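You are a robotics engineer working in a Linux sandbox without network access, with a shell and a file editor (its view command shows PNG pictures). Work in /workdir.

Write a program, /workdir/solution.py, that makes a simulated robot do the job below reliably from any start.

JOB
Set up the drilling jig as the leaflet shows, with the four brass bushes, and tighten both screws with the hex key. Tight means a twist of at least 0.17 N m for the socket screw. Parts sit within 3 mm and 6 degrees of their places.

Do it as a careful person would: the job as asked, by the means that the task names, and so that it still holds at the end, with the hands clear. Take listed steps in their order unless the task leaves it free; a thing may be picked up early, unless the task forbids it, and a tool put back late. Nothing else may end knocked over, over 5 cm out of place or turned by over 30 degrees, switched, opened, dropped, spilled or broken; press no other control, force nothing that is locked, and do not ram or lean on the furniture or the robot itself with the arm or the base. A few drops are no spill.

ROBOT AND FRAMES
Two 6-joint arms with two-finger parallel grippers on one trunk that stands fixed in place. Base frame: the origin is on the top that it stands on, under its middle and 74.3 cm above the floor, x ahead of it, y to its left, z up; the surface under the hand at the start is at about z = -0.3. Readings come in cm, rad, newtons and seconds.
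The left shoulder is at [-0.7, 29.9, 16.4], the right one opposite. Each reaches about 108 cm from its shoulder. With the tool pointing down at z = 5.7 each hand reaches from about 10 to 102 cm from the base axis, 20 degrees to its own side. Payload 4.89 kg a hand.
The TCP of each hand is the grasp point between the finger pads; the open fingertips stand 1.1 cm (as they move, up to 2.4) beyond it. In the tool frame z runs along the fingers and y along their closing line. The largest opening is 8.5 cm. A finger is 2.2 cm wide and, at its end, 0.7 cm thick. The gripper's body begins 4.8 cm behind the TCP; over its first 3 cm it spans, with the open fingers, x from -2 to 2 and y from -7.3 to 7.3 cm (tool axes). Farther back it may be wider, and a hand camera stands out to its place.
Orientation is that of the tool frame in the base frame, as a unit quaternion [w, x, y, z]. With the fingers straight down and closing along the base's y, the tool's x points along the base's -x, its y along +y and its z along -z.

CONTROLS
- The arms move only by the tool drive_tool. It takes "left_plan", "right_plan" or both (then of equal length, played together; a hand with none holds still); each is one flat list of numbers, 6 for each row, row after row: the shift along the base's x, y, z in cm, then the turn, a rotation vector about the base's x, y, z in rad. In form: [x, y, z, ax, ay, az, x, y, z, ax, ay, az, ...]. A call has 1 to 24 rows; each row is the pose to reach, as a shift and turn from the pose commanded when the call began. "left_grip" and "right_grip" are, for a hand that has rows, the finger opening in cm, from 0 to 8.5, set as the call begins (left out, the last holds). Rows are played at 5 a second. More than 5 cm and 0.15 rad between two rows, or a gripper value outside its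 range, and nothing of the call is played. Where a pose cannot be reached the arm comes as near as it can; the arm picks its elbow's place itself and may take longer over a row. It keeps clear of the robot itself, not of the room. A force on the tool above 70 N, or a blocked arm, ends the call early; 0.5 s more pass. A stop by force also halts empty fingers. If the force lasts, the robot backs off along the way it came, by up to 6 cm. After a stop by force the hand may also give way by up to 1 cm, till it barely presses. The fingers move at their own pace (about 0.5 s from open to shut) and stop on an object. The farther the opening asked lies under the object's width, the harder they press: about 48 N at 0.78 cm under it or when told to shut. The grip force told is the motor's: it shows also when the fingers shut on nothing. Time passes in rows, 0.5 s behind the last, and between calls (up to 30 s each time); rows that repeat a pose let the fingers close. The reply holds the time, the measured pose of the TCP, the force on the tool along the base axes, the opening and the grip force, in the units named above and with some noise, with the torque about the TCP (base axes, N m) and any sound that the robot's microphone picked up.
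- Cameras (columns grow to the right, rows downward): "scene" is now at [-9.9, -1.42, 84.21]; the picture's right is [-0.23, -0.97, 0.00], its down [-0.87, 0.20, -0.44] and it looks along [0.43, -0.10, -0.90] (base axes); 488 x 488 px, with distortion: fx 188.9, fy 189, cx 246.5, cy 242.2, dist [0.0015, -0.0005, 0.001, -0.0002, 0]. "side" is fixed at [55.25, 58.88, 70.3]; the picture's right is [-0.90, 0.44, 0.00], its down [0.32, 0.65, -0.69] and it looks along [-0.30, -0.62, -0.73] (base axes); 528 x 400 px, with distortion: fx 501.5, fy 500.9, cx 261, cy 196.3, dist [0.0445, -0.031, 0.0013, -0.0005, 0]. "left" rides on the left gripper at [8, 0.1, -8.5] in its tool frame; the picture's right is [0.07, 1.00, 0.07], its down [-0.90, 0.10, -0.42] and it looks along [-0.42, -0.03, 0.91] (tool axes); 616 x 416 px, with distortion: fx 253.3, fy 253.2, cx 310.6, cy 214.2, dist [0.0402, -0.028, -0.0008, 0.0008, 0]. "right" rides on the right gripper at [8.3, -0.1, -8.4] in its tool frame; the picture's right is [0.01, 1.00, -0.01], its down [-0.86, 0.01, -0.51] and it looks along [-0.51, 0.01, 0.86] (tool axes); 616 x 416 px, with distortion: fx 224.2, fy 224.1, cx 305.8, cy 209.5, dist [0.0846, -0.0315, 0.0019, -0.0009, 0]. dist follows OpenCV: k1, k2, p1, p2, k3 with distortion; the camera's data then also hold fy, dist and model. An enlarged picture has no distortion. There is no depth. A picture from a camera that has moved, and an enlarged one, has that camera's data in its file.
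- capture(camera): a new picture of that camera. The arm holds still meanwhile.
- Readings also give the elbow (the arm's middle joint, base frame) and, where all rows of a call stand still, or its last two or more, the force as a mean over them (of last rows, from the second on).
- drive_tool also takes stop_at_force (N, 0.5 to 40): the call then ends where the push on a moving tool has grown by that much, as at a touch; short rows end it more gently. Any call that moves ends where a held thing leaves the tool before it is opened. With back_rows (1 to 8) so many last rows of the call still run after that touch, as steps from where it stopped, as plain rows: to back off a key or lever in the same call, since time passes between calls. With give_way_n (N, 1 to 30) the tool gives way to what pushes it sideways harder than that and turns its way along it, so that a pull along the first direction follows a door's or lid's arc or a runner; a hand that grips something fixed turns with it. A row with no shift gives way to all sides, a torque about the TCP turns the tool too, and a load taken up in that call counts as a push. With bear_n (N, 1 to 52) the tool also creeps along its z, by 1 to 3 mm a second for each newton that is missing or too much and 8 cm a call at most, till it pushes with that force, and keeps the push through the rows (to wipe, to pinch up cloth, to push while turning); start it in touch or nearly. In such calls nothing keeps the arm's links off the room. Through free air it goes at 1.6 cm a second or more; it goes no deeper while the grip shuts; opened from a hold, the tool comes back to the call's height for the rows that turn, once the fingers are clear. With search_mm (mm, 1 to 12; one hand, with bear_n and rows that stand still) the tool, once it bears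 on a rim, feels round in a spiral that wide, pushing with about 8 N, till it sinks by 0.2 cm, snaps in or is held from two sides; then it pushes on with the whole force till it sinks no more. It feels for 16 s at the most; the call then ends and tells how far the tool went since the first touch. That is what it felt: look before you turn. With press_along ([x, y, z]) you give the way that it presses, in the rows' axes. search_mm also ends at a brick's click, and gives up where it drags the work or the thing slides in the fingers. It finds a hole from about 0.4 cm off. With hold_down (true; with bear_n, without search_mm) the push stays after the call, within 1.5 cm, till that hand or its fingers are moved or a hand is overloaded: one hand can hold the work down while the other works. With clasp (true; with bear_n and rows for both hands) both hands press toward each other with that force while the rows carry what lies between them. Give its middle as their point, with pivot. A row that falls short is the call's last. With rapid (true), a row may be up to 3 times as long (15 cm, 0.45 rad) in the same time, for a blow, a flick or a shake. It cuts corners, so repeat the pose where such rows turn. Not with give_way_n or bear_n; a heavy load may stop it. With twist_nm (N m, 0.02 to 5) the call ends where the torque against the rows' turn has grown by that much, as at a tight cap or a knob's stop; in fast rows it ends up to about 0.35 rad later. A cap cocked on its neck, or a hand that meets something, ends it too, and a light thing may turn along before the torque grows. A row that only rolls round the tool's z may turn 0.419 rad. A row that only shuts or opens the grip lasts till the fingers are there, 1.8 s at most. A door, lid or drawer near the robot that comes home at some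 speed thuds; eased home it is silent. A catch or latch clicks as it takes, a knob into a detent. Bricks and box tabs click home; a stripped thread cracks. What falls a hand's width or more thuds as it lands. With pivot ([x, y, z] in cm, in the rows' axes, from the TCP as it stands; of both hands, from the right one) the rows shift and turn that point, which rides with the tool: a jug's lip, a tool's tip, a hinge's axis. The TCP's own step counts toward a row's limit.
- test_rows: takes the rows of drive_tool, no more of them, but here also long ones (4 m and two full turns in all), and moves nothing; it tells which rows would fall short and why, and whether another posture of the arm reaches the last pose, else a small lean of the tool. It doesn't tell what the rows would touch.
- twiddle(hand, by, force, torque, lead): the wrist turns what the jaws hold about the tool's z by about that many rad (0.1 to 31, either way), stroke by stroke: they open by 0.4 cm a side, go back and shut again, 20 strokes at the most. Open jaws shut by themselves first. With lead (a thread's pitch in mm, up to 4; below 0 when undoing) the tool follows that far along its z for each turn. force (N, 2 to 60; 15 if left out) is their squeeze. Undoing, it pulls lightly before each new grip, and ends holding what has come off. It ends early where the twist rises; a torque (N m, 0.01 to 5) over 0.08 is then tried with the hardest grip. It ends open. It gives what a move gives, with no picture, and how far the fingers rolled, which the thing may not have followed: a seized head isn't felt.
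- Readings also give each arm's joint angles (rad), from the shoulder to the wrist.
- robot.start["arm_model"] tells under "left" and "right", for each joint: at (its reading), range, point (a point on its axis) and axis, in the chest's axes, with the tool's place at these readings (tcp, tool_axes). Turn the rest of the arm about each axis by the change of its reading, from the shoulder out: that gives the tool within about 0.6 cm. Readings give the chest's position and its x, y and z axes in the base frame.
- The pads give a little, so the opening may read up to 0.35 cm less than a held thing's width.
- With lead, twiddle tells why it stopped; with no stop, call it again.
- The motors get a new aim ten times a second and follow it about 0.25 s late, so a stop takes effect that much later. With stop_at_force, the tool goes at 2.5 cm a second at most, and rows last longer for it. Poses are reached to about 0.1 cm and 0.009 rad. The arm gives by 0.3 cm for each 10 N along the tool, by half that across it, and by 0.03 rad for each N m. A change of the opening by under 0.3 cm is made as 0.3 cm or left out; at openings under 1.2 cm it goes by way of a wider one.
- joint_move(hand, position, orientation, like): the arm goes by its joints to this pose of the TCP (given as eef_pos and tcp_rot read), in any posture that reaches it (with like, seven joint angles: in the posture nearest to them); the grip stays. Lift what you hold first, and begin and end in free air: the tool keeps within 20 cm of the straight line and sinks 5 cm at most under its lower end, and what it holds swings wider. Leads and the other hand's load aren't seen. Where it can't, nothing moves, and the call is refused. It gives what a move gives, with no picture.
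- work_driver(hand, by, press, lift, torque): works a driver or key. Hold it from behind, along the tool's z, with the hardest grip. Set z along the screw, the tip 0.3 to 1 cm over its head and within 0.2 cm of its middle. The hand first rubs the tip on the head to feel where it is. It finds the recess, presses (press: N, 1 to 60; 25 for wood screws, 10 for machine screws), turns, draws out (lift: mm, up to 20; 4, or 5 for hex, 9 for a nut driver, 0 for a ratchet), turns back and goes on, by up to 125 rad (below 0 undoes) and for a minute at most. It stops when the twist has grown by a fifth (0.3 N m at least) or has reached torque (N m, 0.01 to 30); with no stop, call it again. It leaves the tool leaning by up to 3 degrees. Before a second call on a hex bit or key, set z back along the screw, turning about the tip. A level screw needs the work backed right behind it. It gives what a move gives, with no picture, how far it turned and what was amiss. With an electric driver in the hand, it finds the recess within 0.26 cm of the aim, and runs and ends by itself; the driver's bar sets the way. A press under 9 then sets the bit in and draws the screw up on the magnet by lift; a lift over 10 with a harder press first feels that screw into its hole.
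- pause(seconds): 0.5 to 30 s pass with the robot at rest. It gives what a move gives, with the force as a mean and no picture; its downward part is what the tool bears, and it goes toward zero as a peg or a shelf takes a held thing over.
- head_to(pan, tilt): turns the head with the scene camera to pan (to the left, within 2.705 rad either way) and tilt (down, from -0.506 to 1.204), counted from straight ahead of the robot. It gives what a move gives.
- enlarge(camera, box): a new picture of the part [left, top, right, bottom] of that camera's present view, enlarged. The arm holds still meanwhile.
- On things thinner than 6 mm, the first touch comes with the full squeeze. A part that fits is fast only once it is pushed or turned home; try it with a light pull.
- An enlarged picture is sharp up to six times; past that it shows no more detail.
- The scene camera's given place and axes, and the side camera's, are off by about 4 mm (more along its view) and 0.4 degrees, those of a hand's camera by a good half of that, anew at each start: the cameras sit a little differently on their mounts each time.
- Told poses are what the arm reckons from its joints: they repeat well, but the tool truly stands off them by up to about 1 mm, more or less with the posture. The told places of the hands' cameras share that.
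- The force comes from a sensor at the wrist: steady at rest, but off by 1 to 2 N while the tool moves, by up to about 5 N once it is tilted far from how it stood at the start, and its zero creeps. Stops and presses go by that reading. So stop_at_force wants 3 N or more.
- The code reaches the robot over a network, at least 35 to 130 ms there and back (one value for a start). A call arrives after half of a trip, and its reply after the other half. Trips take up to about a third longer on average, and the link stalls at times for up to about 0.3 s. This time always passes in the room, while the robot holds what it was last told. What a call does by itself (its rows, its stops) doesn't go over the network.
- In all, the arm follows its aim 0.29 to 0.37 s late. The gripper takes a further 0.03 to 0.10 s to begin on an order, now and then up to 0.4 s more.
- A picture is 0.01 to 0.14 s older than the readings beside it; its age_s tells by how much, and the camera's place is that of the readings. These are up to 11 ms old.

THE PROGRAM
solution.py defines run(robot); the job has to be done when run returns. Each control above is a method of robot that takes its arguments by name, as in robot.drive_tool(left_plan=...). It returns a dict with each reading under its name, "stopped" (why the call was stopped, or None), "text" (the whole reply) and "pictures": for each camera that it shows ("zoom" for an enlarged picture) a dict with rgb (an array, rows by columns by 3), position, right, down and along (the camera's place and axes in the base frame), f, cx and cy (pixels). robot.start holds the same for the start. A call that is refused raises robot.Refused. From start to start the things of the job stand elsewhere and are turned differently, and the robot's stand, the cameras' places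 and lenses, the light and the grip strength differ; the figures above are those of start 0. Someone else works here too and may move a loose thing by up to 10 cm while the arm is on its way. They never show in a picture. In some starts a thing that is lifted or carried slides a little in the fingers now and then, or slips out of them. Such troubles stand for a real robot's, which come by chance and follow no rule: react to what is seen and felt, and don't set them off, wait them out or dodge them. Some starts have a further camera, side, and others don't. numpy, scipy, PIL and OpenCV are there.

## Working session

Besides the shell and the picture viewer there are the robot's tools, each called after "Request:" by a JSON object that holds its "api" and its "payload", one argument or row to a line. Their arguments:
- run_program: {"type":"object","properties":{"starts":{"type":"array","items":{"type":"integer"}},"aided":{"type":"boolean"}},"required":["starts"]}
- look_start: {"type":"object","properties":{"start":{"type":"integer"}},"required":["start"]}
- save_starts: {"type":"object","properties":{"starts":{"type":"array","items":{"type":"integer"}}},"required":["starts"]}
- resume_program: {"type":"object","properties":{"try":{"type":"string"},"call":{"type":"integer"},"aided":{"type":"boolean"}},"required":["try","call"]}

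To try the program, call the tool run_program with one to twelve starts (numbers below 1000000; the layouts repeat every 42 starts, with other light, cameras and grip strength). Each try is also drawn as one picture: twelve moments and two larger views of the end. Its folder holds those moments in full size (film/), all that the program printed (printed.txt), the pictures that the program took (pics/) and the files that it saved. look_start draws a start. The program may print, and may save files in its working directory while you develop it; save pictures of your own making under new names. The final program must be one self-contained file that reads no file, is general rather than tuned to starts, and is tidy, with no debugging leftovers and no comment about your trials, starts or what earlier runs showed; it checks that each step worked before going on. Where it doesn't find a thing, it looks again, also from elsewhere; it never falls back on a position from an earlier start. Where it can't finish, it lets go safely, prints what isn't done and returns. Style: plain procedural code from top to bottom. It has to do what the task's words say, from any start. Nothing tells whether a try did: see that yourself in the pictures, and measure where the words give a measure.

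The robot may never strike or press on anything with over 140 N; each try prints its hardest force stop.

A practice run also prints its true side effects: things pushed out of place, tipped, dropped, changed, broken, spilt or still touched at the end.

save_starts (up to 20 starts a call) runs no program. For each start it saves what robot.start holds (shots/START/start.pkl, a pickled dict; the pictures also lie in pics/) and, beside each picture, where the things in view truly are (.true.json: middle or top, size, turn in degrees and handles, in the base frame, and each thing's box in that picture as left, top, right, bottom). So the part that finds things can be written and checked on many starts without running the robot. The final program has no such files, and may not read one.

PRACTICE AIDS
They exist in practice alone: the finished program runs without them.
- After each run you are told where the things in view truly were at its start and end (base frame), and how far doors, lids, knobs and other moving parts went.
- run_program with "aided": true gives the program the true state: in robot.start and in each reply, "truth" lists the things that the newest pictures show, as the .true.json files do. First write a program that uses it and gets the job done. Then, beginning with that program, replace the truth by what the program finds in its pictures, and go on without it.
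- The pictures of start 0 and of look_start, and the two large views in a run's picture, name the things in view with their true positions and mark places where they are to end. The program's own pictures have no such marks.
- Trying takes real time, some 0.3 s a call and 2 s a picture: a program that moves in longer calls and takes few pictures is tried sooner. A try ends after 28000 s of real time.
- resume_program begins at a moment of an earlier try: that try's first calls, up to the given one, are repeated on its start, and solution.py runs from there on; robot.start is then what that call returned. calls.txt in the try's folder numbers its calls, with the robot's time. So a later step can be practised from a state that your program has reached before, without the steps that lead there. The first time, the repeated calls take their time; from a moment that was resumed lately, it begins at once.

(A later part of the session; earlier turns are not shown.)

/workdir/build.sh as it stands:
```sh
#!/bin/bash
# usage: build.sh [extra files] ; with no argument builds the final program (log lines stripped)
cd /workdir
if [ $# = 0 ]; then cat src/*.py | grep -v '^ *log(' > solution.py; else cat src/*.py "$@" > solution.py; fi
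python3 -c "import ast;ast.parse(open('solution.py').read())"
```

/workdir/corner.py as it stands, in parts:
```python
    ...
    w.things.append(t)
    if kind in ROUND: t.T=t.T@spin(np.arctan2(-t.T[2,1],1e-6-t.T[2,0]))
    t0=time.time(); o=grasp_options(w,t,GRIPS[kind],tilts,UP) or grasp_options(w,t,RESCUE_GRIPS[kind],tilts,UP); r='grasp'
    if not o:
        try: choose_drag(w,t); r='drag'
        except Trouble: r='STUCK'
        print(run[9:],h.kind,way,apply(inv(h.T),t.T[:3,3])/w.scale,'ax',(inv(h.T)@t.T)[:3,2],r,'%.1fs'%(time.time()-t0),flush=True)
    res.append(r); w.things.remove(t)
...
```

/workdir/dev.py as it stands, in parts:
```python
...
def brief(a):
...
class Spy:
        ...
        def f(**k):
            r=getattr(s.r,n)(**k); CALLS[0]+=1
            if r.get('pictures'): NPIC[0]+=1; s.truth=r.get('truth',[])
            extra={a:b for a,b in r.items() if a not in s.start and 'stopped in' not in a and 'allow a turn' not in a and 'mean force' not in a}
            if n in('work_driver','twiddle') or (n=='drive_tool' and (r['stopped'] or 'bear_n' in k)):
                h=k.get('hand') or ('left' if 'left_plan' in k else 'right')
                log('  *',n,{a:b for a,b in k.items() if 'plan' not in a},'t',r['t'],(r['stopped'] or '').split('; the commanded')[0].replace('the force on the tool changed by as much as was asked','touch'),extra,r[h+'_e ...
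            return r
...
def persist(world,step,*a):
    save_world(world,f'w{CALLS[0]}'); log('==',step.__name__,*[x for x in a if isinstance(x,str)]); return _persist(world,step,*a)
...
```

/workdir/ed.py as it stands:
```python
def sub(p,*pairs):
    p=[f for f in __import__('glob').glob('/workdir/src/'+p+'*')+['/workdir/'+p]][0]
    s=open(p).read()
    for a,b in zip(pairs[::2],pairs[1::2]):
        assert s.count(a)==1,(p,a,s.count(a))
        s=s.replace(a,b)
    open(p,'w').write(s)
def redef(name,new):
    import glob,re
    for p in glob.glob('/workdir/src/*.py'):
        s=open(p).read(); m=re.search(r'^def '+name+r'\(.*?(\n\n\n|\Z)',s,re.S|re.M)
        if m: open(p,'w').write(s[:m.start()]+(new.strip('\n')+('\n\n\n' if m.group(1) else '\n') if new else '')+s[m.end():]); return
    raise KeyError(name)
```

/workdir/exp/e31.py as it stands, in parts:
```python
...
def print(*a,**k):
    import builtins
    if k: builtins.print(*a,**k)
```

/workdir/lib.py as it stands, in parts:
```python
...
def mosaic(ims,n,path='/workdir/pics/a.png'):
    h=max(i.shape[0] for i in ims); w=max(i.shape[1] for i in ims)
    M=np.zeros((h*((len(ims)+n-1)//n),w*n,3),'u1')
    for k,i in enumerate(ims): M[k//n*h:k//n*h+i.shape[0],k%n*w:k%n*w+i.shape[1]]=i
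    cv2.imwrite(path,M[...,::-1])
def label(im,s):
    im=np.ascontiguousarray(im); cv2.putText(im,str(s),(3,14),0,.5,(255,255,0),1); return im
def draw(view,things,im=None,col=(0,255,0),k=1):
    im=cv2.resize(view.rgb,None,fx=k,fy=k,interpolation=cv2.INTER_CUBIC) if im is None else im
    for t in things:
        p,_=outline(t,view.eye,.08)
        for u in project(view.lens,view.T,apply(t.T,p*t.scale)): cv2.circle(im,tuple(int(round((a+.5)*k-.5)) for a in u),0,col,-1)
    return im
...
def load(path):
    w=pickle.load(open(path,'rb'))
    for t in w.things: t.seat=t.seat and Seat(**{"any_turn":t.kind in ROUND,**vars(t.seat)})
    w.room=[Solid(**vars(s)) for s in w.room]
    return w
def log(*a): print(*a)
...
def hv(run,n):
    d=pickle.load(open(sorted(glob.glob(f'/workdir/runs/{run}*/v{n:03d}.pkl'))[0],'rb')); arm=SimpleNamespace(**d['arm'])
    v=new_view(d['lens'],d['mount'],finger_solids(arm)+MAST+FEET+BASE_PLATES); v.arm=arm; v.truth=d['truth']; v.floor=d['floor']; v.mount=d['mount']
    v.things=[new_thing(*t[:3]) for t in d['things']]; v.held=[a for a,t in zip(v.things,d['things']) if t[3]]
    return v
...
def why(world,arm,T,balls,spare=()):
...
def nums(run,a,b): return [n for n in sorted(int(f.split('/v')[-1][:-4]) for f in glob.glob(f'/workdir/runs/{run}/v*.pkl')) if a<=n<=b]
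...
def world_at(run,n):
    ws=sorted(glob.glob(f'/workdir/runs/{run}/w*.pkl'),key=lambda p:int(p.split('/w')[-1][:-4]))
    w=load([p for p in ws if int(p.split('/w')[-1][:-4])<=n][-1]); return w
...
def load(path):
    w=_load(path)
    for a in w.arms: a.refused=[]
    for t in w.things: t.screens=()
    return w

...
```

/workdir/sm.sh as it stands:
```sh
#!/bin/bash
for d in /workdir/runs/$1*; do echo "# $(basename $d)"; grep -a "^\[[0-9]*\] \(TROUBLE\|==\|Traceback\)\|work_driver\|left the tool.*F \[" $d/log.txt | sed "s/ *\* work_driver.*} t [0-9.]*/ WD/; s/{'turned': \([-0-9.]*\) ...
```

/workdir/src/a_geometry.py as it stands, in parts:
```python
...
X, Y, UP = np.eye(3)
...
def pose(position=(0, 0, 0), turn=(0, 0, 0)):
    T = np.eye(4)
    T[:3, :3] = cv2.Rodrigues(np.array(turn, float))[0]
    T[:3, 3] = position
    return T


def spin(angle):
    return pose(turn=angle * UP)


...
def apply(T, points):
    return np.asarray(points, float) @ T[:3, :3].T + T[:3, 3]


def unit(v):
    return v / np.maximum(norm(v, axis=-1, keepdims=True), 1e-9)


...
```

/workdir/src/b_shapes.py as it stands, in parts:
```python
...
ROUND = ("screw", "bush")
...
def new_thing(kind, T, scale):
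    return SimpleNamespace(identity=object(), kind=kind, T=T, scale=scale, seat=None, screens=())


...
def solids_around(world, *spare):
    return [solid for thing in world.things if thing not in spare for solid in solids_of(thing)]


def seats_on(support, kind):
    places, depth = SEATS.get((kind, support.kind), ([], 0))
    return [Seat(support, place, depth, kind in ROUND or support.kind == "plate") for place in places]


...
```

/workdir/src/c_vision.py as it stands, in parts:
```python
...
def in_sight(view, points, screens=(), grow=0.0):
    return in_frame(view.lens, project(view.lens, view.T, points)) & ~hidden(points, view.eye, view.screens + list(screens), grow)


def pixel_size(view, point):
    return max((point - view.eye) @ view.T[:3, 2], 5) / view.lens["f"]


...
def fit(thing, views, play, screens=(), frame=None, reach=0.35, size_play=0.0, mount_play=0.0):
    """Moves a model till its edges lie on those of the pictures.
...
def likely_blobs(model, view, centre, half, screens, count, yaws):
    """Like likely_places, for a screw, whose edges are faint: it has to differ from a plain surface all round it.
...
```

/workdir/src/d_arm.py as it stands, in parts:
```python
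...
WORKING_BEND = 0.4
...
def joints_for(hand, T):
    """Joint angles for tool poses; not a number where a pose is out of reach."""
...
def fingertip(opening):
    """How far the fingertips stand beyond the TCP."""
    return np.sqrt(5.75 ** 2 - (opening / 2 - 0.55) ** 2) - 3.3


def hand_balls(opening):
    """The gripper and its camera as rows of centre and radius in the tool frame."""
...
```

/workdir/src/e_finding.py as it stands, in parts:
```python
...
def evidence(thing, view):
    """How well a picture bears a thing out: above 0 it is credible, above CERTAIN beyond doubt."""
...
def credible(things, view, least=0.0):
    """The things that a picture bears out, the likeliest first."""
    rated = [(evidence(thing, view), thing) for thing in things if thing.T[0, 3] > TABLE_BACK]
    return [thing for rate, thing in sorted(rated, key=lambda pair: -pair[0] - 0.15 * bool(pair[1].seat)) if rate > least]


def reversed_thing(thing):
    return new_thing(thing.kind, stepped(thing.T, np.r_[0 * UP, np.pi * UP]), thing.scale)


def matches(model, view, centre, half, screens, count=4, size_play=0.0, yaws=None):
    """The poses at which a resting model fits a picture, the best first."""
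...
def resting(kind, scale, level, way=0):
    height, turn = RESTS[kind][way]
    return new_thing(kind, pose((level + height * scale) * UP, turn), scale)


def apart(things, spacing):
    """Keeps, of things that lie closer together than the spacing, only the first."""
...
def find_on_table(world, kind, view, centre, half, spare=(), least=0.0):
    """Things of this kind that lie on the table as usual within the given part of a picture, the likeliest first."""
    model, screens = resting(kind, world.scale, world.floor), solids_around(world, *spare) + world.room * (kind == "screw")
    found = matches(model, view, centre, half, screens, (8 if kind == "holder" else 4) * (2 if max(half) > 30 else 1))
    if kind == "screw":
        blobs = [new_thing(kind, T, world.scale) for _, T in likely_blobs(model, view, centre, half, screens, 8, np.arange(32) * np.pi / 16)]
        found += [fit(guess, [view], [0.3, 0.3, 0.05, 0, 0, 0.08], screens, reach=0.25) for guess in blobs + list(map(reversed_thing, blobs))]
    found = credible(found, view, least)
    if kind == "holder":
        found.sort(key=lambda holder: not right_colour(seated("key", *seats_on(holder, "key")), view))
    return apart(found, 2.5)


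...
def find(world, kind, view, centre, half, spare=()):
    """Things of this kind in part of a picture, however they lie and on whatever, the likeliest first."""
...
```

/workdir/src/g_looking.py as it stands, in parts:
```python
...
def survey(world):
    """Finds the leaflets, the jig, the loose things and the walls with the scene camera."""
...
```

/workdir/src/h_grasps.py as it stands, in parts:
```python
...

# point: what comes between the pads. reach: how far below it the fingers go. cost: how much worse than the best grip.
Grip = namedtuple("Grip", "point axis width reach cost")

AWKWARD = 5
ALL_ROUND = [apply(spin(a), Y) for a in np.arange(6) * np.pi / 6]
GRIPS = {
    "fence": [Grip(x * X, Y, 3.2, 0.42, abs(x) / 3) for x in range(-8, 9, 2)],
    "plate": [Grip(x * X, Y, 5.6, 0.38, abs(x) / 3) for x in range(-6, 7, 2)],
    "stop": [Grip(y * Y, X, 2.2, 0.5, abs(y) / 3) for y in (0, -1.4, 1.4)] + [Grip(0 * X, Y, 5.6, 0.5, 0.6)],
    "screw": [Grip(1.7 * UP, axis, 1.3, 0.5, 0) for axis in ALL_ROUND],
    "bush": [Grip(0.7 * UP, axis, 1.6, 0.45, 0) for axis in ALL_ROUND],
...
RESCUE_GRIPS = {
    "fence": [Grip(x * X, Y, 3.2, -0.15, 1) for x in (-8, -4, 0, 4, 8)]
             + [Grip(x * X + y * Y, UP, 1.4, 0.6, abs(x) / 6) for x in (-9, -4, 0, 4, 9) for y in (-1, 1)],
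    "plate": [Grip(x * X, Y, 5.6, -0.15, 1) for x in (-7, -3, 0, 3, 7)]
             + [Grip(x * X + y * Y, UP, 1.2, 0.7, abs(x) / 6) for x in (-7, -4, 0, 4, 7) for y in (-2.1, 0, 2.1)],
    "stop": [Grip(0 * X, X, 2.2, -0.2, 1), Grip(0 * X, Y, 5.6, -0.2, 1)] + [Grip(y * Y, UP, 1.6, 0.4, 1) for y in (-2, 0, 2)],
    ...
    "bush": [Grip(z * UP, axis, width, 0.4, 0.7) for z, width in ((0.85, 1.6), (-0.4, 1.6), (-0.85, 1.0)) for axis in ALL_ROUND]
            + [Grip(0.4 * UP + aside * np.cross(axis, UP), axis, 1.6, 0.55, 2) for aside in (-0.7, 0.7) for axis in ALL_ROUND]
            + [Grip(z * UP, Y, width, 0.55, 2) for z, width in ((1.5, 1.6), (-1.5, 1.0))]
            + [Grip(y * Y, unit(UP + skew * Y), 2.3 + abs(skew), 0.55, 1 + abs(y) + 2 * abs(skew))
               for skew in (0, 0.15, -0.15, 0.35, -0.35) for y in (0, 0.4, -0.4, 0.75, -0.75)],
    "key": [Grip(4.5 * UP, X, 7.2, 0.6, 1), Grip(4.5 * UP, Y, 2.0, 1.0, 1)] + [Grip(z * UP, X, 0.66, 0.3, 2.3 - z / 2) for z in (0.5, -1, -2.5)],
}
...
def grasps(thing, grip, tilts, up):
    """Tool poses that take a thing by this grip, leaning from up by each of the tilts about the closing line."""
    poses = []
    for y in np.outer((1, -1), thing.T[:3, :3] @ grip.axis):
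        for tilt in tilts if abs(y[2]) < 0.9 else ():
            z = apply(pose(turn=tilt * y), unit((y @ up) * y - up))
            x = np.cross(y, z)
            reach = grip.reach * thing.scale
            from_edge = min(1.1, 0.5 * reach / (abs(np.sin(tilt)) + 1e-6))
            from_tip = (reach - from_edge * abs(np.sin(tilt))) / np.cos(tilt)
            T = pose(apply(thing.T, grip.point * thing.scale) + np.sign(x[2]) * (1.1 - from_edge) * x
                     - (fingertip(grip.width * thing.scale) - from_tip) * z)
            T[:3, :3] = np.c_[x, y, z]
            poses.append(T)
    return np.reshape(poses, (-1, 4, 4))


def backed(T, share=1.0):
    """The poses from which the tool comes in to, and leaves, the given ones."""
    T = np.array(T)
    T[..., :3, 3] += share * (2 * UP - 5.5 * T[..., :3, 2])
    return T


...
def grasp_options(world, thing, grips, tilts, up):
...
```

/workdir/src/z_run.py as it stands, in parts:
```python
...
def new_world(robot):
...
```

```bash
cd /workdir && python3 - <<'E'
from lib import *
ims=[]
for run,n in (('057_start1034',106),('057_start1034',263),('057_start1038',149),('057_start1033',385),('057_start1033',217)):
    os.system(f"grep -a 'grasp <\\|inspect' runs/{run}/log.txt | awk -F'[][]' '$2<={n}' | tail -2 | sed 's/  */ /g' | cut -c1-150")
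    m=nums(run,0,n)[-1]; v=hv(run,m)
    print('   truth',[(t['centre'],t['yaw'],t['tilt']) for t in v.truth if t['name']=='brass bush' and t['centre'][2]<2])
    ims.append(label(cv2.resize(draw(v,[t for t in v.things if t.kind=='bush']),None,fx=.5,fy=.5,interpolation=cv2.INTER_AREA),f'{run[9:]} {m}'))
mosaic(ims,5)
E
```

```text
[96] grasp <bush [ 16.77 -20.04 0.32] yaw 44.8 tilt 90.0 m0.71 s1.00> plan(left 3.37 4.65 zin[ 0.73 -0. -0.68])
[101] inspect <bush [ 16.74 -20.07 0.31] yaw 44.9 tilt 90.0 m0.76 s1.00> 0.21
[251] grasp <bush [ 24.77 -20.36 0.31] yaw -174.4 tilt 90.0 m0.77 s1.00> plan(left 3.37 4.66 zin[ 0.73 -0. -0.68])
[258] inspect <bush [ 24.78 -20.38 0.31] yaw -174.1 tilt 90.0 m0.84 s1.00> 0.29
[137] grasp <bush [ 14.85 -15.75 -0.16] yaw 160.0 tilt 90.0 m0.72 s1.00> plan(right 4.71 6.19 zin[ 0.73 -0. -0.68])
[144] inspect <bush [ 14.95 -15.72 -0.15] yaw 160.2 tilt 90.0 m0.85 s1.00> 0.30
[375] grasp <bush [ 27.83 -23.33 0.69] yaw -104.2 tilt 0.2 m0.89 s1.00> plan(left 3.65 3.74 zin[ 0.15 -0. -0.99])
[380] inspect <bush [ 27.8 -23.34 0.71] yaw -104.3 tilt 0.2 m0.88 s1.00> 0.33
[195] grasp <bush [ 26.13 -23.41 0.64] yaw 83.6 tilt 180.0 m0.75 s1.00> plan(left 4.01 5.27 zin[-0.3 0. 0.96])
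[200] inspect <bush [ 26.15 -23.41 0.65] yaw 83.6 tilt 180.0 m0.79 s1.00> 0.24
   truth [([16.6, -20.1, 0.3], 135.0, 90)]
   truth [([15.3, -38.8, 0.3], -20.0, 90), ([24.7, -20.4, 0.3], -84.0, 90)]
   truth [([14.9, -15.7, -0.1], -110.0, 90)]
   truth [([13.6, -5.6, 0.3], 142.0, 90), ([27.8, -23.3, 0.6], -67.0, 0)]
   truth [([13.6, -5.6, 0.3], 142.0, 90)]
```

View /workdir/pics/a.png

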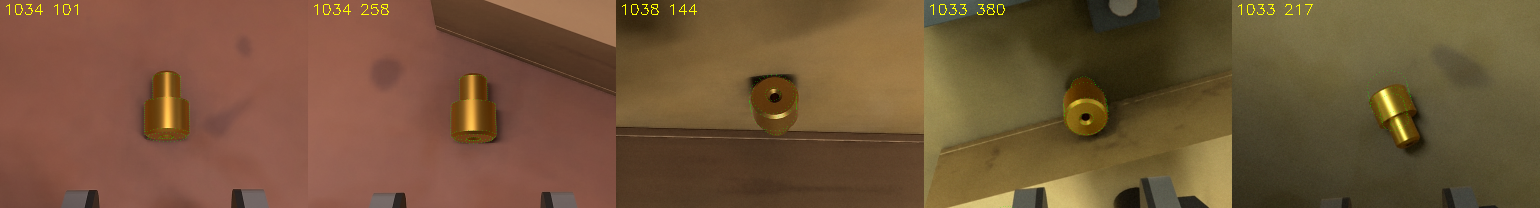

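```bash
cd /workdir && python3 - <<'E'
from ed import *
sub('h_','''cost: how much worse than the best grip.
Grip = namedtuple("Grip", "point axis width reach cost")''','''cost: how much worse than the best grip.
# aside: how far the point lies off the pads' middle, so that the fingers can pass beside a wall.
Grip = namedtuple("Grip", "point axis width reach cost aside", defaults=[0])''')
sub('h_','''            + [Grip(0.4 * UP + aside * np.cross(axis, UP), axis, 1.6, 0.55, 2) for aside in (-0.7, 0.7) for axis in ALL_ROUND]
            + [Grip(z * UP, Y, width, 0.55, 2) for z, width in ((1.5, 1.6), (-1.5, 1.0))]
            + [Grip(y * Y, unit(UP + skew * Y), 2.3 + abs(skew), 0.55, 1 + abs(y) + 2 * abs(skew))
               for skew in (0, 0.15, -0.15, 0.35, -0.35) for y in (0, 0.4, -0.4, 0.75, -0.75)],
''','''            + [Grip(0.7 * UP, axis, 1.6, 0.6, 1 + 3 * abs(aside), aside) for aside in (0.4, -0.4, 0.7, -0.7) for axis in ALL_ROUND]
            + [Grip(-0.75 * UP, Y, 1.0, 0.55, 2.5, aside) for aside in (0.7, -0.7)]
            + [Grip(0 * UP, unit(UP + skew * Y), 2.3 + abs(skew), 0.55, 1.5 + 2 * abs(aside) + 3 * abs(skew), aside)
               for skew in (0, 0.15, -0.15, 0.35, -0.35) for aside in (0, 0.4, -0.4, 0.75, -0.75)],
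''')
sub('h_','''            T = pose(apply(thing.T, grip.point * thing.scale) + np.sign(x[2]) * (1.1 - from_edge) * x
                     - (fingertip(grip.width * thing.scale) - from_tip) * z)''','''            aside = grip.aside or np.sign(x[2]) * (1.1 - from_edge)
            T = pose(apply(thing.T, grip.point * thing.scale) + aside * x - (fingertip(grip.width * thing.scale) - from_tip) * z)''')
E
(timeout 400 python3 corner.py bush 10 > /tmp/b.txt 2>&1 &)
cat > miss.py <<'E'
from lib import *
for run,a,b in (('057_start1033',217,239),('057_start1033',386,407),('057_start1034',107,123),('057_start1034',264,285),('057_start1038',270,293)):
    w=world_at(run,a); print(run,a)
    for n in nums(run,a,b):
        v=hv(run,n); w.things=[t for t in v.things]
        for t in v.truth:
            p=np.array(t['centre'])
            if t['name']!='brass bush' or p[2]>2 or not in_sight(v,p[None],solids_around(w))[0]: continue
            g=fit(new_thing('bush',pose(p)@spin(np.radians(t['yaw']-90))@pose(turn=np.pi/2*Y),w.scale),[v],[.3,.3,.03,0,0,.1],solids_around(w),reach=.25)
            F=find(w,'bush',v,p+(1,1,0),(26,26) if pixel_size(v,p)>.035 else (3,3))
            print('  ',n,p[:2],'px %.3f m%.2f ev %.2f'%(pixel_size(v,p),g.match,evidence(g,v)),'rank',[i for i,f in enumerate(F) if norm(f.T[:3,3]-p)<1.5],len(F),['%.2f'%evidence(f,v) for f in F[:1]])
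E
timeout 500 python3 miss.py; sleep 45; tail -1 /tmp/b.txt
```

```text
057_start1033 217
   221 [13.6 -5.6] px 0.077 m0.58 ev 0.03 rank [0] 1 ['0.08']
   222 [13.6 -5.6] px 0.033 m0.81 ev 0.26 rank [0] 1 ['0.13']
   225 [13.6 -5.6] px 0.071 m0.79 ev 0.24 rank [] 0 []
   233 [13.6 -5.6] px 0.075 m0.68 ev 0.13 rank [] 0 []
057_start1033 386
   390 [ 36.9 -22.9] px 0.074 m0.69 ev 0.14 rank [] 1 ['0.11']
   402 [ 36.9 -22.9] px 0.081 m0.63 ev 0.08 rank [0] 1 ['0.10']
057_start1034 107
   114 [ 15.3 -38.8] px 0.085 m0.41 ev -0.14 rank [] 0 []
057_start1034 264
   270 [ 15.3 -38.8] px 0.063 m0.41 ev -0.14 rank [] 0 []
   275 [ 27.7 -13.5] px 0.091 m0.70 ev 0.15 rank [0] 1 ['0.10']
   276 [ 27.7 -13.5] px 0.038 m0.78 ev 0.23 rank [0] 1 ['0.00']
   279 [ 15.3 -38.8] px 0.081 m0.33 ev -1.22 rank [] 0 []
   285 [ 15.3 -38.8] px 0.092 m0.45 ev -1.10 rank [] 0 []
057_start1038 270
   270 [ 36.2 -13.9] px 0.029 m0.81 ev 0.26 rank [] 1 ['0.00']
   273 [ 36.2 -13.9] px 0.091 m0.57 ev -0.04 rank [] 0 []
   290 [ 36.2 -13.9] px 0.086 m0.72 ev 0.17 rank [] 2 ['0.08']
145 jig 0 [-12.48   2.45  -0.25] ax [-0.04  1.    0.  ] drag 2.1s
```

```bash
cd /workdir && tail -1 /tmp/b.txt; sed -n '/^def likely_places/,$p' src/c_vision.py
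```

```text
145 jig 0 [-12.48   2.45  -0.25] ax [-0.04  1.    0.  ] drag 2.1s
def likely_places(model, view, centre, half, screens, count, yaws):
    """Slides and turns a model that rests at the origin over part of the table; gives the poses that fit best."""
    step = SHAPES[model.kind].step
    points, directions = outline(model, 500 * UP, 2.5 * step)
    points, directions = apply(model.T, points * model.scale), directions @ model.T[:3, :3].T
    border = int(norm(points[:, :2], axis=1).max() / step) + 2
    grid = grid_over(centre, np.add(half, border * step), step)
    blur = max(0.4 * step / pixel_size(view, centre), 0.3)
    gx, gy = (cv2.GaussianBlur(slope, (0, 0), blur) * np.hypot(1, blur) for slope in view.slopes)
    field = np.dstack([(gy * gy - gx * gx).sum(2), -2 * (gx * gy).sum(2)]).astype("f4")

    @functools.cache
    def level(height):
        coarse = grid[2::5, 2::5] + height * UP
        visible = in_sight(view, coarse.reshape(-1, 3), screens, 0.3).reshape(coarse.shape[:2])
        pixels = project(view.lens, view.T, grid + height * UP)
        rays = ((pixels - [view.lens["cx"], view.lens["cy"]]) @ [1, 1j] / view.lens["f"]).astype("c8")
        edges = sample(field, pixels).view("c8")[..., 0] + 1e-9
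        size = np.sqrt(np.abs(edges))
        return rays, edges / size ** 2, size / (size + 2 * view.faint), cv2.resize(visible.astype("u1"), grid.shape[1::-1]) > 0

    @functools.cache
    def agreement(height, direction):
        rays, edges, strength, visible = level(height)
        dx, dy, dz = (np.array(direction) @ view.T[:3, :3]).tolist()
        expected = (complex(dx, dy) - dz * rays) ** 2 + 1e-9
        cosine = np.maximum((edges * expected.conj()).real / np.abs(expected), 0)
        found = strength * cosine ** 2
        return np.where(visible, 0.3 * found + 0.7 * cv2.dilate(found, None), 0.15)

    places = []
    rows, columns = np.array(grid.shape[:2]) - 2 * border
    heights = np.round(points[:, 2] / (2 * step)) * 2 * step
    for yaw in yaws:
        score = np.zeros((rows, columns), "f4")
        cells = np.round(apply(spin(yaw), points) / step).astype(int) + border
        for (i, j, _), height, direction in zip(cells, heights, np.round(apply(spin(yaw), directions) * 3.4)):
            score += agreement(height, max(tuple(direction), tuple(-direction)))[i:i + rows, j:j + columns]
        for _ in range(count // 2):
            _, best, _, (j, i) = cv2.minMaxLoc(score)
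            places.append((best, yaw, grid[i + border, j + border]))
            cv2.circle(score, (j, i), 8, 0, -1)
    chosen = []
    for _, yaw, place in sorted(places, key=lambda p: -p[0]):
        if all(norm(place - p) > 8 * step or np.cos(yaw - a) < 0.8 for a, p in chosen) and len(chosen) < count:
            chosen.append((yaw, place))
    return [pose(place, yaw * UP) @ model.T for yaw, place in chosen]


def likely_blobs(model, view, centre, half, screens, count, yaws):
    """Like likely_places, for a screw, whose edges are faint: it has to differ from a plain surface all round it.

    Gives pairs of score and pose.
    """
    step, height = SHAPES[model.kind].step, model.T[2, 3] * UP
    grid, patch = grid_over(centre, np.add(half, 3.6), step) + height, grid_over((0, 0), (3.6, 3.6), step) + height
    tone = cv2.GaussianBlur(view.tone, (0, 0), max(0.4 * step / pixel_size(view, centre), 0.3))
    tone = sample(tone - 0.85 * tone.mean(2, keepdims=True), project(view.lens, view.T, grid))
    unseen = ~in_sight(view, grid.reshape(-1, 3), screens, min(5 * pixel_size(view, centre), 0.5)).reshape(grid.shape[:2])
    tone = np.clip(128 + 200 * (tone - np.median(tone[~unseen | unseen.all()], 0)), 0, 255)
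    neutral = 255 * (np.indices(unseen.shape).sum(0) % 2)
    odd = ((tone - cv2.medianBlur(np.where(unseen[..., None], neutral[..., None], np.round(tone)).astype("u1"), 25)) ** 2).sum(2)
    odd = np.where(unseen, 0.22, odd / (odd + 250))
    scores = []
    for yaw in yaws:
        points = apply(spin(-yaw), patch)
        gap = np.min([distance(solid, points) for solid in solids_of(model)], 0)
        ring = (gap > 0.35) & (gap < 1.2)
        inside, ends = gap < 0, ring & (norm(np.cross(points - height, model.T[:3, 2]), axis=2) < 0.6)
        scores.append(cv2.filter2D(odd, -1, inside / inside.sum() - ring / ring.sum() - ends / max(ends.sum(), 1)))
    score, turn = np.max(scores, 0)[22:-22, 22:-22].copy(), np.argmax(scores, 0)
    places = []
    for _ in range(count):
        _, best, _, (j, i) = cv2.minMaxLoc(score)
        places.append((best, pose(grid[i + 22, j + 22] - height, yaws[turn[i + 22, j + 22]] * UP) @ model.T))
        cv2.circle(score, (j, i), 18, -1, -1)
    return places
```

```bash
cd /workdir && tail -1 /tmp/b.txt; cat > rec.py <<'E'
from lib import *
mode=sys.argv[1]
if mode!='a':
    def find_on_table(world, kind, view, centre, half, spare=(), least=0.0):
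        model, screens = resting(kind, world.scale, world.floor), solids_around(world, *spare) + world.room * (kind == "screw")
        found = matches(model, view, centre, half, screens, (8 if kind == "holder" else 4) * (2 if max(half) > 30 else 1))
        blobs = [new_thing(kind, T, world.scale) for _, T in likely_blobs(model, view, centre, half, screens, 8, np.arange(32) * np.pi / 16)]
        if mode=='c': blobs+=found
        found += [fit(guess, [view], [0.3, 0.3, 0.05, 0, 0, 0.08 if mode=='b' else .15], screens, reach=0.25) for guess in blobs + list(map(reversed_thing, blobs))]
        return apart(credible(found, view, least), 2.5)
R={0:[],1:[]}; rng=np.random.default_rng(0); t0=time.time()
for d in sorted(glob.glob('runs/05[67]_*')):
    run=d.split('/')[1]; w=world_at(run,9999); last={}
    for n in nums(run,0,9999):
        D=pickle.load(open(f'{d}/v{n:03d}.pkl','rb')); T=[t for t in D['truth'] if t['name']=='brass bush' and t['centre'][2]<D['floor']+1.1 and 70<t['tilt']<110]
        if not T or any(t[3] for t in D['things']): continue
        v=hv(run,n); w.things=[t for t in v.things if t.kind!='bush' or t.T[2,3]>2.5]; t=T[0]; p=np.array(t['centre']); px=pixel_size(v,p); wide=int(px>.05)
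        key=(tuple(p.round()),wide); last[key]=last.get(key,0)+1
        if last[key]>2 or px>.12 or not in_sight(v,p+np.array([[0,0,0],[1,1,0],[-1,-1,0],[1,-1,0],[-1,1,0]])*.6+.3*UP,solids_around(w)).all(): continue
        F=find(w,'bush',v,p+np.r_[rng.uniform(-1,1,2),0],(26,26) if wide else (3,3))
        hit=[f for f in F[:5 if wide else 1] if norm(f.T[:3,3]-p)<1.5]; R[wide].append(evidence(hit[0],v) if hit else -.1)
for k in R: a=np.array(R[k]); print(mode,'wide' if k else 'close',len(a),'found',(a>0).sum(),'>.067',(a>.067).sum(),'>.1',(a>.1).sum(),'mean %.3f'%a.mean(),int(time.time()-t0),'s')
E
(timeout 570 python3 rec.py a > /tmp/b.txt 2>&1 &) ; timeout 570 python3 rec.py c; cat /tmp/b.txt
```

```text
145 jig 0 [-12.48   2.45  -0.25] ax [-0.04  1.    0.  ] drag 2.1s
c close 19 found 18 >.067 18 >.1 17 mean 0.208 111 s
c wide 19 found 14 >.067 11 >.1 7 mean 0.078 111 s
a close 19 found 18 >.067 18 >.1 17 mean 0.208 111 s
a wide 19 found 14 >.067 11 >.1 7 mean 0.078 111 s
167 holder 0 [-4.58  9.15 -1.2 ] ax [-0.89  0.46  0.  ] STUCK 2.4s
bush {'STUCK': 2, 'drag': 9, 'grasp': 109}
```

```bash
cd /workdir && sed -i 's/^R={0/import lib; lib.find_on_table=find_on_table\nR={0/; s/last\[key\]>2/last[key]>4/' rec.py; (timeout 570 python3 rec.py a > /tmp/a.txt 2>&1 &) ; timeout 280 python3 rec.py c; timeout 280 python3 rec.py b; cat /tmp/a.txt
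```

```text
c close 30 found 30 >.067 28 >.1 28 mean 0.242 166 s
c wide 20 found 16 >.067 13 >.1 13 mean 0.102 166 s
b close 30 found 29 >.067 27 >.1 27 mean 0.226 157 s
b wide 20 found 15 >.067 13 >.1 9 mean 0.076 157 s
a close 30 found 28 >.067 26 >.1 25 mean 0.205 133 s
a wide 20 found 15 >.067 11 >.1 8 mean 0.066 133 s
```

```bash
cd /workdir && python3 - <<'E'
from ed import *
sub('e_','''    if kind == "screw":
        blobs = [new_thing(kind, T, world.scale) for _, T in likely_blobs(model, view, centre, half, screens, 8, np.arange(32) * np.pi / 16)]
        found += [fit(guess, [view], [0.3, 0.3, 0.05, 0, 0, 0.08], screens, reach=0.25) for guess in blobs + list(map(reversed_thing, blobs))]
''','''    if kind in ROUND:
        blobs = likely_blobs(model, view, centre, half, screens, 8, np.arange(32) * np.pi / 16)
        guesses = [new_thing(kind, T, world.scale) for _, T in blobs] + found * (kind == "bush")
        guesses += [reversed_thing(guess) for guess in guesses]
        found += [fit(guess, [view], [0.3, 0.3, 0.05, 0, 0, 0.15 if kind == "bush" else 0.08], screens, reach=0.25) for guess in guesses]
''')
E
python3 - <<'E'
from lib import *
import collections
w=world_at('057_start1036',292); w.misses=[]; t=[t for t in w.things if t.kind=='bush' and not t.seat][0]; print(brief(t),[a.hand for a in w.arms])
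t.T=t.T@spin(np.arctan2(-t.T[2,1],1e-6-t.T[2,0])); tilts=np.arange(-8,9)*.15
print(len(grasp_options(w,t,GRIPS['bush'],tilts,UP)),len(grasp_options(w,t,RESCUE_GRIPS['bush'],tilts,UP)))
for arm in w.arms:
    for g in (GRIPS['bush'][0],RESCUE_GRIPS['bush'][-25]):
        out=[]
        for T in grasps(t,g,tilts[4:13:2],UP):
            r=[why(w,arm,P,hand_balls(2.4),[t]) for P in (T,backed(T))]; out.append(re.sub(r'\(L(\d) r[0-9.]*\)',r'L\1',r[0] if r[0][:2]!='ok' else 'B '+r[1])+' b%.1f'%joints_for(arm.hand,T)[0,2])
        print(arm.hand,' | '.join(out)[:420])
print(WORKING_BEND)
E
```

```text
<bush [ 12.81 -34.32   0.86] yaw -39.0 tilt 90.0 m0.79 s1.00> ['left', 'right']
0 0
left feet:-5.63L8 mast:-0.53L2 parked:-1.45L8 b1.6 | feet:-6.72L8 parked:-2.06L8 b1.4 | feet:-6.81L8 mast:-0.53L2 parked:-1.38L8 b1.2 | feet:-5.64L8 mast:-1.06L2 parked:0.05L8 b0.9 | feet:-3.97L8 mast:-0.53L2 b0.5 | holder:-0.32L8 feet:-3.97L8 mast:-0.53L2 b0.5 | feet:-5.64L8 mast:-1.06L2 parked:0.05L8 b0.9 | feet:-6.81L8 mast:-0.53L2 parked:-1.38L8 b1.2 | feet:-6.72L8 parked:-2.06L8 b1.4 | feet:-5.63L8 mast:-0.53L2 parke
left holder:-1.27L8 feet:-2.32L8 b1.6 | feet:-1.99L8 b1.5 | feet:-3.53L6 mast:-0.42L2 parked:-0.16L7 b1.3 | feet:-9.42L6 mast:-4.37L2 parked:-4.97L7 b1.0 | feet:-13.17L7 mast:-9.11L2 parked:-9.21L6 b0.6 | feet:-13.17L7 mast:-9.11L2 parked:-9.21L6 b0.6 | feet:-11.15L8 mast:-4.37L2 parked:-4.97L7 b1.0 | feet:-10.97L8 mast:-0.42L2 parked:-5.39L8 b1.3 | feet:-7.30L8 parked:-3.51L8 b1.5 | feet:-3.46L8 parked:-0.07L8 b1.6
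right ik bnan | ik bnan | ik bnan | ik bnan | ik bnan | ik bnan | ik bnan | ik bnan | ik bnan | ik bnan
right holder:-1.27L8 feet:-2.32L8 b2.7 | ik bnan | ik bnan | ik bnan | ik bnan | ik bnan | ik bnan | ik bnan | ik bnan | feet:-3.46L8 b2.7
0.4
```

```bash
cd /workdir && cat >> exp/e31.py <<'E'
_r2=run2
def run2(robot):
    if not any(abs(t['centre'][0]-36)<.2 and abs(t['centre'][1]+49.9)<.2 for t in robot.start['truth']): return _r2(robot)
    robot=Spy(robot); world=new_world(robot); survey(world); persist(world,get_bearings)
    for kind in('fence','stop'): persist(world,install,kind,*seats_on(world.jig,kind))
E
./build.sh dev.py exp/e31.py
```

```text
(no output)
```

Request:
{"api": "run_program", "payload": {
  "starts": [1033,1034,1035,42037],
  "aided": true
}}

```text
start 1033: the program ran to its end; ended at 741 s after 417 calls; force stops 0; side effects: none; picture: runs/058_start1033/film.png
truly, at the start (base frame, cm): jig fence middle [47.5, 32.1, 0.2], turned 69.0 degrees; side stop middle [40.1, 10.4, 0.3], turned -156.0 degrees; bush plate middle [19.4, 24.6, 0.1], turned -74.0 degrees; brass bush middle [23.6, -26.1, 3.5], turned 101.0 degrees; brass bush middle [23.5, -30.1, 3.5], turned -172.0 degrees; brass bush middle [23.3, -34.0, 3.5], turned -77.0 degrees; brass bush middle [23.2, -37.9, 3.5], turned -174.0 degrees; socket screw middle [22.1, -45.8, 0.0], turned -136.0 degrees; socket screw middle [22.4, -10.9, 0.0], turned -172.0 degrees; leaflet middle [55.0, -5.7, 12.7], turned -100.0 degrees; hex key middle [34.8, -29.6, 5.4], turned -92.0 degrees; black bush middle [28.4, -30.3, 3.5], turned -92.0 degrees; bush holder middle [28.8, -32.3, 1.5], turned -92.0 degrees; black bush middle [28.6, -26.3, 3.5], turned -92.0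 degrees
truly, at the end (base frame, cm): jig fence middle [47.5, 32.1, 0.2], turned 69.0 degrees; side stop middle [40.1, 10.4, 0.3], turned -156.0 degrees; bush plate middle [19.4, 24.6, 0.1], turned -74.0 degrees; brass bush middle [23.7, -26.1, 3.5], turned 155.0 degrees; brass bush middle [23.5, -30.0, 3.5], turned 14.0 degrees; brass bush middle [23.3, -33.9, 3.5], turned -138.0 degrees; brass bush middle [23.2, -37.9, 3.5], turned 118.0 degrees; socket screw middle [22.1, -45.8, 0.0], turned -136.0 degrees; socket screw middle [22.4, -10.9, 0.0], turned -172.0 degrees

start 1034: the program ran to its end; ended at 671 s after 394 calls; force stops 0; side effects: none; picture: runs/058_start1034/film.png
truly, at the start (base frame, cm): jig fence middle [27.3, 27.9, 0.2], turned 88.0 degrees; side stop middle [2.8, 24.5, 0.3], turned 30.0 degrees; bush plate middle [22.3, 44.9, 0.1], turned -12.0 degrees; brass bush middle [29.9, -21.3, 3.7], turned -12.0 degrees; brass bush middle [28.7, -25.2, 3.7], turned 89.0 degrees; brass bush middle [27.5, -29.2, 3.7], turned -56.0 degrees; brass bush middle [26.2, -33.1, 3.7], turned 133.0 degrees; socket screw middle [6.9, -19.0, 0.0], turned 117.0 degrees; socket screw middle [17.3, -32.6, 0.0], turned -107.0 degrees; leaflet middle [54.8, 9.0, 12.3], turned -77.0 degrees; hex key middle [40.3, -27.7, 5.7], turned -107.0 degrees; black bush middle [33.6, -26.7, 3.7], turned -107.0 degrees; black bush middle [34.8, -22.8, 3.7], turned -107.0 degrees; bush holder middle [33.5, -28.9, 1.5], turned -107.0 degrees
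truly, at the end (base frame, cm): jig fence middle [27.3, 27.9, 0.2], turned 88.0 degrees; side stop middle [2.8, 24.5, 0.3], turned 30.0 degrees; bush plate middle [22.3, 44.9, 0.1], turned -12.0 degrees; brass bush middle [29.8, -21.3, 3.7], turned -136.0 degrees; brass bush middle [28.7, -25.1, 3.7], turned 61.0 degrees; brass bush middle [27.4, -29.2, 3.7], turned 10.0 degrees; brass bush middle [26.3, -33.1, 3.7], turned 16.0 degrees; socket screw middle [6.9, -19.0, 0.0], turned 117.0 degrees; socket screw middle [17.3, -32.6, 0.0], turned -107.0 degrees

start 1035: the program ran to its end; ended at 632 s after 368 calls; force stops 0; side effects: none; picture: runs/058_start1035/film.png
truly, at the start (base frame, cm): jig fence middle [22.8, 15.1, 0.7], turned 119.0 degrees; side stop middle [16.7, 0.6, 0.8], turned 109.0 degrees; bush plate middle [40.0, 13.7, 0.6], turned 65.0 degrees; brass bush middle [27.3, -33.4, 4.0], turned 120.0 degrees; brass bush middle [27.8, -37.4, 4.0], turned 8.0 degrees; brass bush middle [28.3, -41.4, 4.0], turned 103.0 degrees; brass bush middle [28.9, -45.4, 4.0], turned -61.0 degrees; socket screw middle [15.3, -55.2, 0.5], turned -94.0 degrees; socket screw middle [22.4, -24.8, 0.5], turned 166.0 degrees; leaflet middle [59.7, -14.7, 12.9], turned -94.0 degrees; hex key middle [39.2, -34.9, 6.0], turned -83.0 degrees; black bush middle [32.3, -32.7, 4.0], turned -83.0 degrees; black bush middle [32.8, -36.7, 4.0], turned -83.0 degrees; bush holder middle [33.6, -38.7, 2.0], turned -83.0 degrees
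truly, at the end (base frame, cm): jig fence middle [22.8, 15.1, 0.7], turned 119.0 degrees; side stop middle [16.7, 0.6, 0.8], turned 109.0 degrees; bush plate middle [40.0, 13.7, 0.6], turned 65.0 degrees; brass bush middle [27.3, -33.4, 4.0], turned 98.0 degrees; brass bush middle [27.9, -37.3, 4.0], turned 23.0 degrees; brass bush middle [28.3, -41.3, 4.0], turned -38.0 degrees; brass bush middle [28.9, -45.4, 4.0], turned -91.0 degrees; socket screw middle [15.3, -55.2, 0.5], turned -94.0 degrees; socket screw middle [22.4, -24.8, 0.5], turned 166.0 degrees

start 42037: the program ran to its end; ended at 164 s after 112 calls; force stops 0; side effects: none; picture: runs/058_start42037/film.png
truly, at the start (base frame, cm): jig fence middle [22.5, -20.0, 0.3], turned -151.0 degrees; side stop middle [36.0, -49.9, 0.4], turned 41.0 degrees; bush plate middle [3.6, -20.4, 0.2], turned -75.0 degrees; brass bush middle [3.4, -82.1, 3.5], turned 85.0 degrees; brass bush middle [3.2, -85.9, 3.5], turned 117.0 degrees; brass bush middle [3.0, -89.7, 3.5], turned -95.0 degrees; brass bush middle [2.8, -93.5, 3.5], turned -31.0 degrees; socket screw middle [27.8, -75.7, 0.1], turned -32.0 degrees; hex key middle [14.2, -85.5, 5.4], turned -93.0 degrees; leaflet middle [59.4, 7.9, 12.9], turned -95.0 degrees; black bush middle [8.2, -82.3, 3.5], turned -93.0 degrees; cabinet leg middle [33.8, 2.2, 5.7], turned -95.0 degrees; black bush middle [8.0, -86.1, 3.5], turned -93.0 degrees; bush holder middle [8.3, -88.1, 1.5], turned -93.0 degrees; cabinet leg middle [34.6, 11.8, 5.7], turned -95.0 degrees; leaflet middle [51.6, -53.5, 12.9], turned -99.0 degrees
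truly, at the end (base frame, cm): jig fence middle [27.7, -58.7, 2.0], turned 85.0 degrees; side stop middle [21.2, -50.5, 2.1], turned 85.0 degrees; bush plate middle [3.6, -20.4, 0.2], turned -75.0 degrees; brass bush middle [3.4, -82.1, 3.5], turned 85.0 degrees; brass bush middle [3.2, -85.9, 3.5], turned 117.0 degrees; brass bush middle [3.0, -89.7, 3.5], turned -95.0 degrees; brass bush middle [2.8, -93.5, 3.5], turned -31.0 degrees; socket screw middle [0.7, -61.7, 0.1], turned -136.0 degrees; socket screw middle [27.8, -75.7, 0.1], turned -32.0 degrees; leaflet middle [51.6, -53.5, 12.9], turned -99.0 degrees; hex key middle [14.2, -85.5, 5.4], turned -93.0 degrees; bush holder middle [8.3, -88.1, 1.5], turned -93.0 degrees
```

```bash
cd /workdir; for d in runs/058_*; do echo "# $d"; grep -a "== AT\|\] TROUBLE\|nospot\|Traceback\|drag_clear\|search_by_hand.*TROUBLE\|put.*jig" $d/log.txt | sed 's/  */ /g; s/stopped in row.*hand)://; s/search_by_hand bush/S/; s/<bush//; s/ yaw [-0-9.]*//' | cut -c1-60 | tr '\n' ';' | cut -c1-700; echo; done
```

```text
# runs/058_start1033
[75] == AT [-10.16 -0.2 -1.22] [-0.99 0.13 0. ];[197] == AT [-8.87 -2.83 -0.85] [0. 0. 1.];[255] == AT [-10.36 3.76 -1.11] [-1. 0. 0.];[342] == AT [-9.23 2.09 -1.09] [-0.16 0.99 0. ];[345] TROUBLE the bush is not where it was seen;

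# runs/058_start1034
[71] == AT [-10.54 5.29 -1.2 ] [-0.99 -0.16 0.06];[157] == AT [ -0.38 -10.61 -1.22] [-0.2 -0.98 0. ];[248] == AT [ -5.22 -11.14 -1.21] [ 0.39 -0.92 0. ];[318] == AT [ 3.28 -9.89 -1.22] [ 0.42 -0.91 0. ];[326] TROUBLE the bush is not where it was seen;

# runs/058_start1035
[79] == AT [ 5.43 10.59 -1.18] [0.14 0.99 0. ];[165] == AT [10.45 -4.17 -1.17] [ 0.95 -0.31 0. ];[244] == AT [ 3.86 8.85 -0.83] [0. 0. 1.];[303] == AT [-12.44 -3.6 -0.83] [ 0. 0. -1.];

# runs/058_start42037
[85] put right seat(jig,[ 27.61 -58.73 2.09]) -> None;[112] put right seat(jig,[ 21.16 -50.5 2.19]) -> None;
```

```bash
cd /workdir && ./build.sh && cp src/*.py backup/ && grep -n "log(\|brief\|truth\|open(\|pickle" solution.py | cut -c1-100; awk 'length>150' solution.py | wc -l
```

```text
236:    tone = cv2.GaussianBlur(np.log(picture["rgb"].astype("f4") + 40), (0, 0), 0.9)
670:    glares = max(red, green) > np.log(225)
672:            "key": green - blue > (0.05 if red > np.log(280) else 0.35),
0
```

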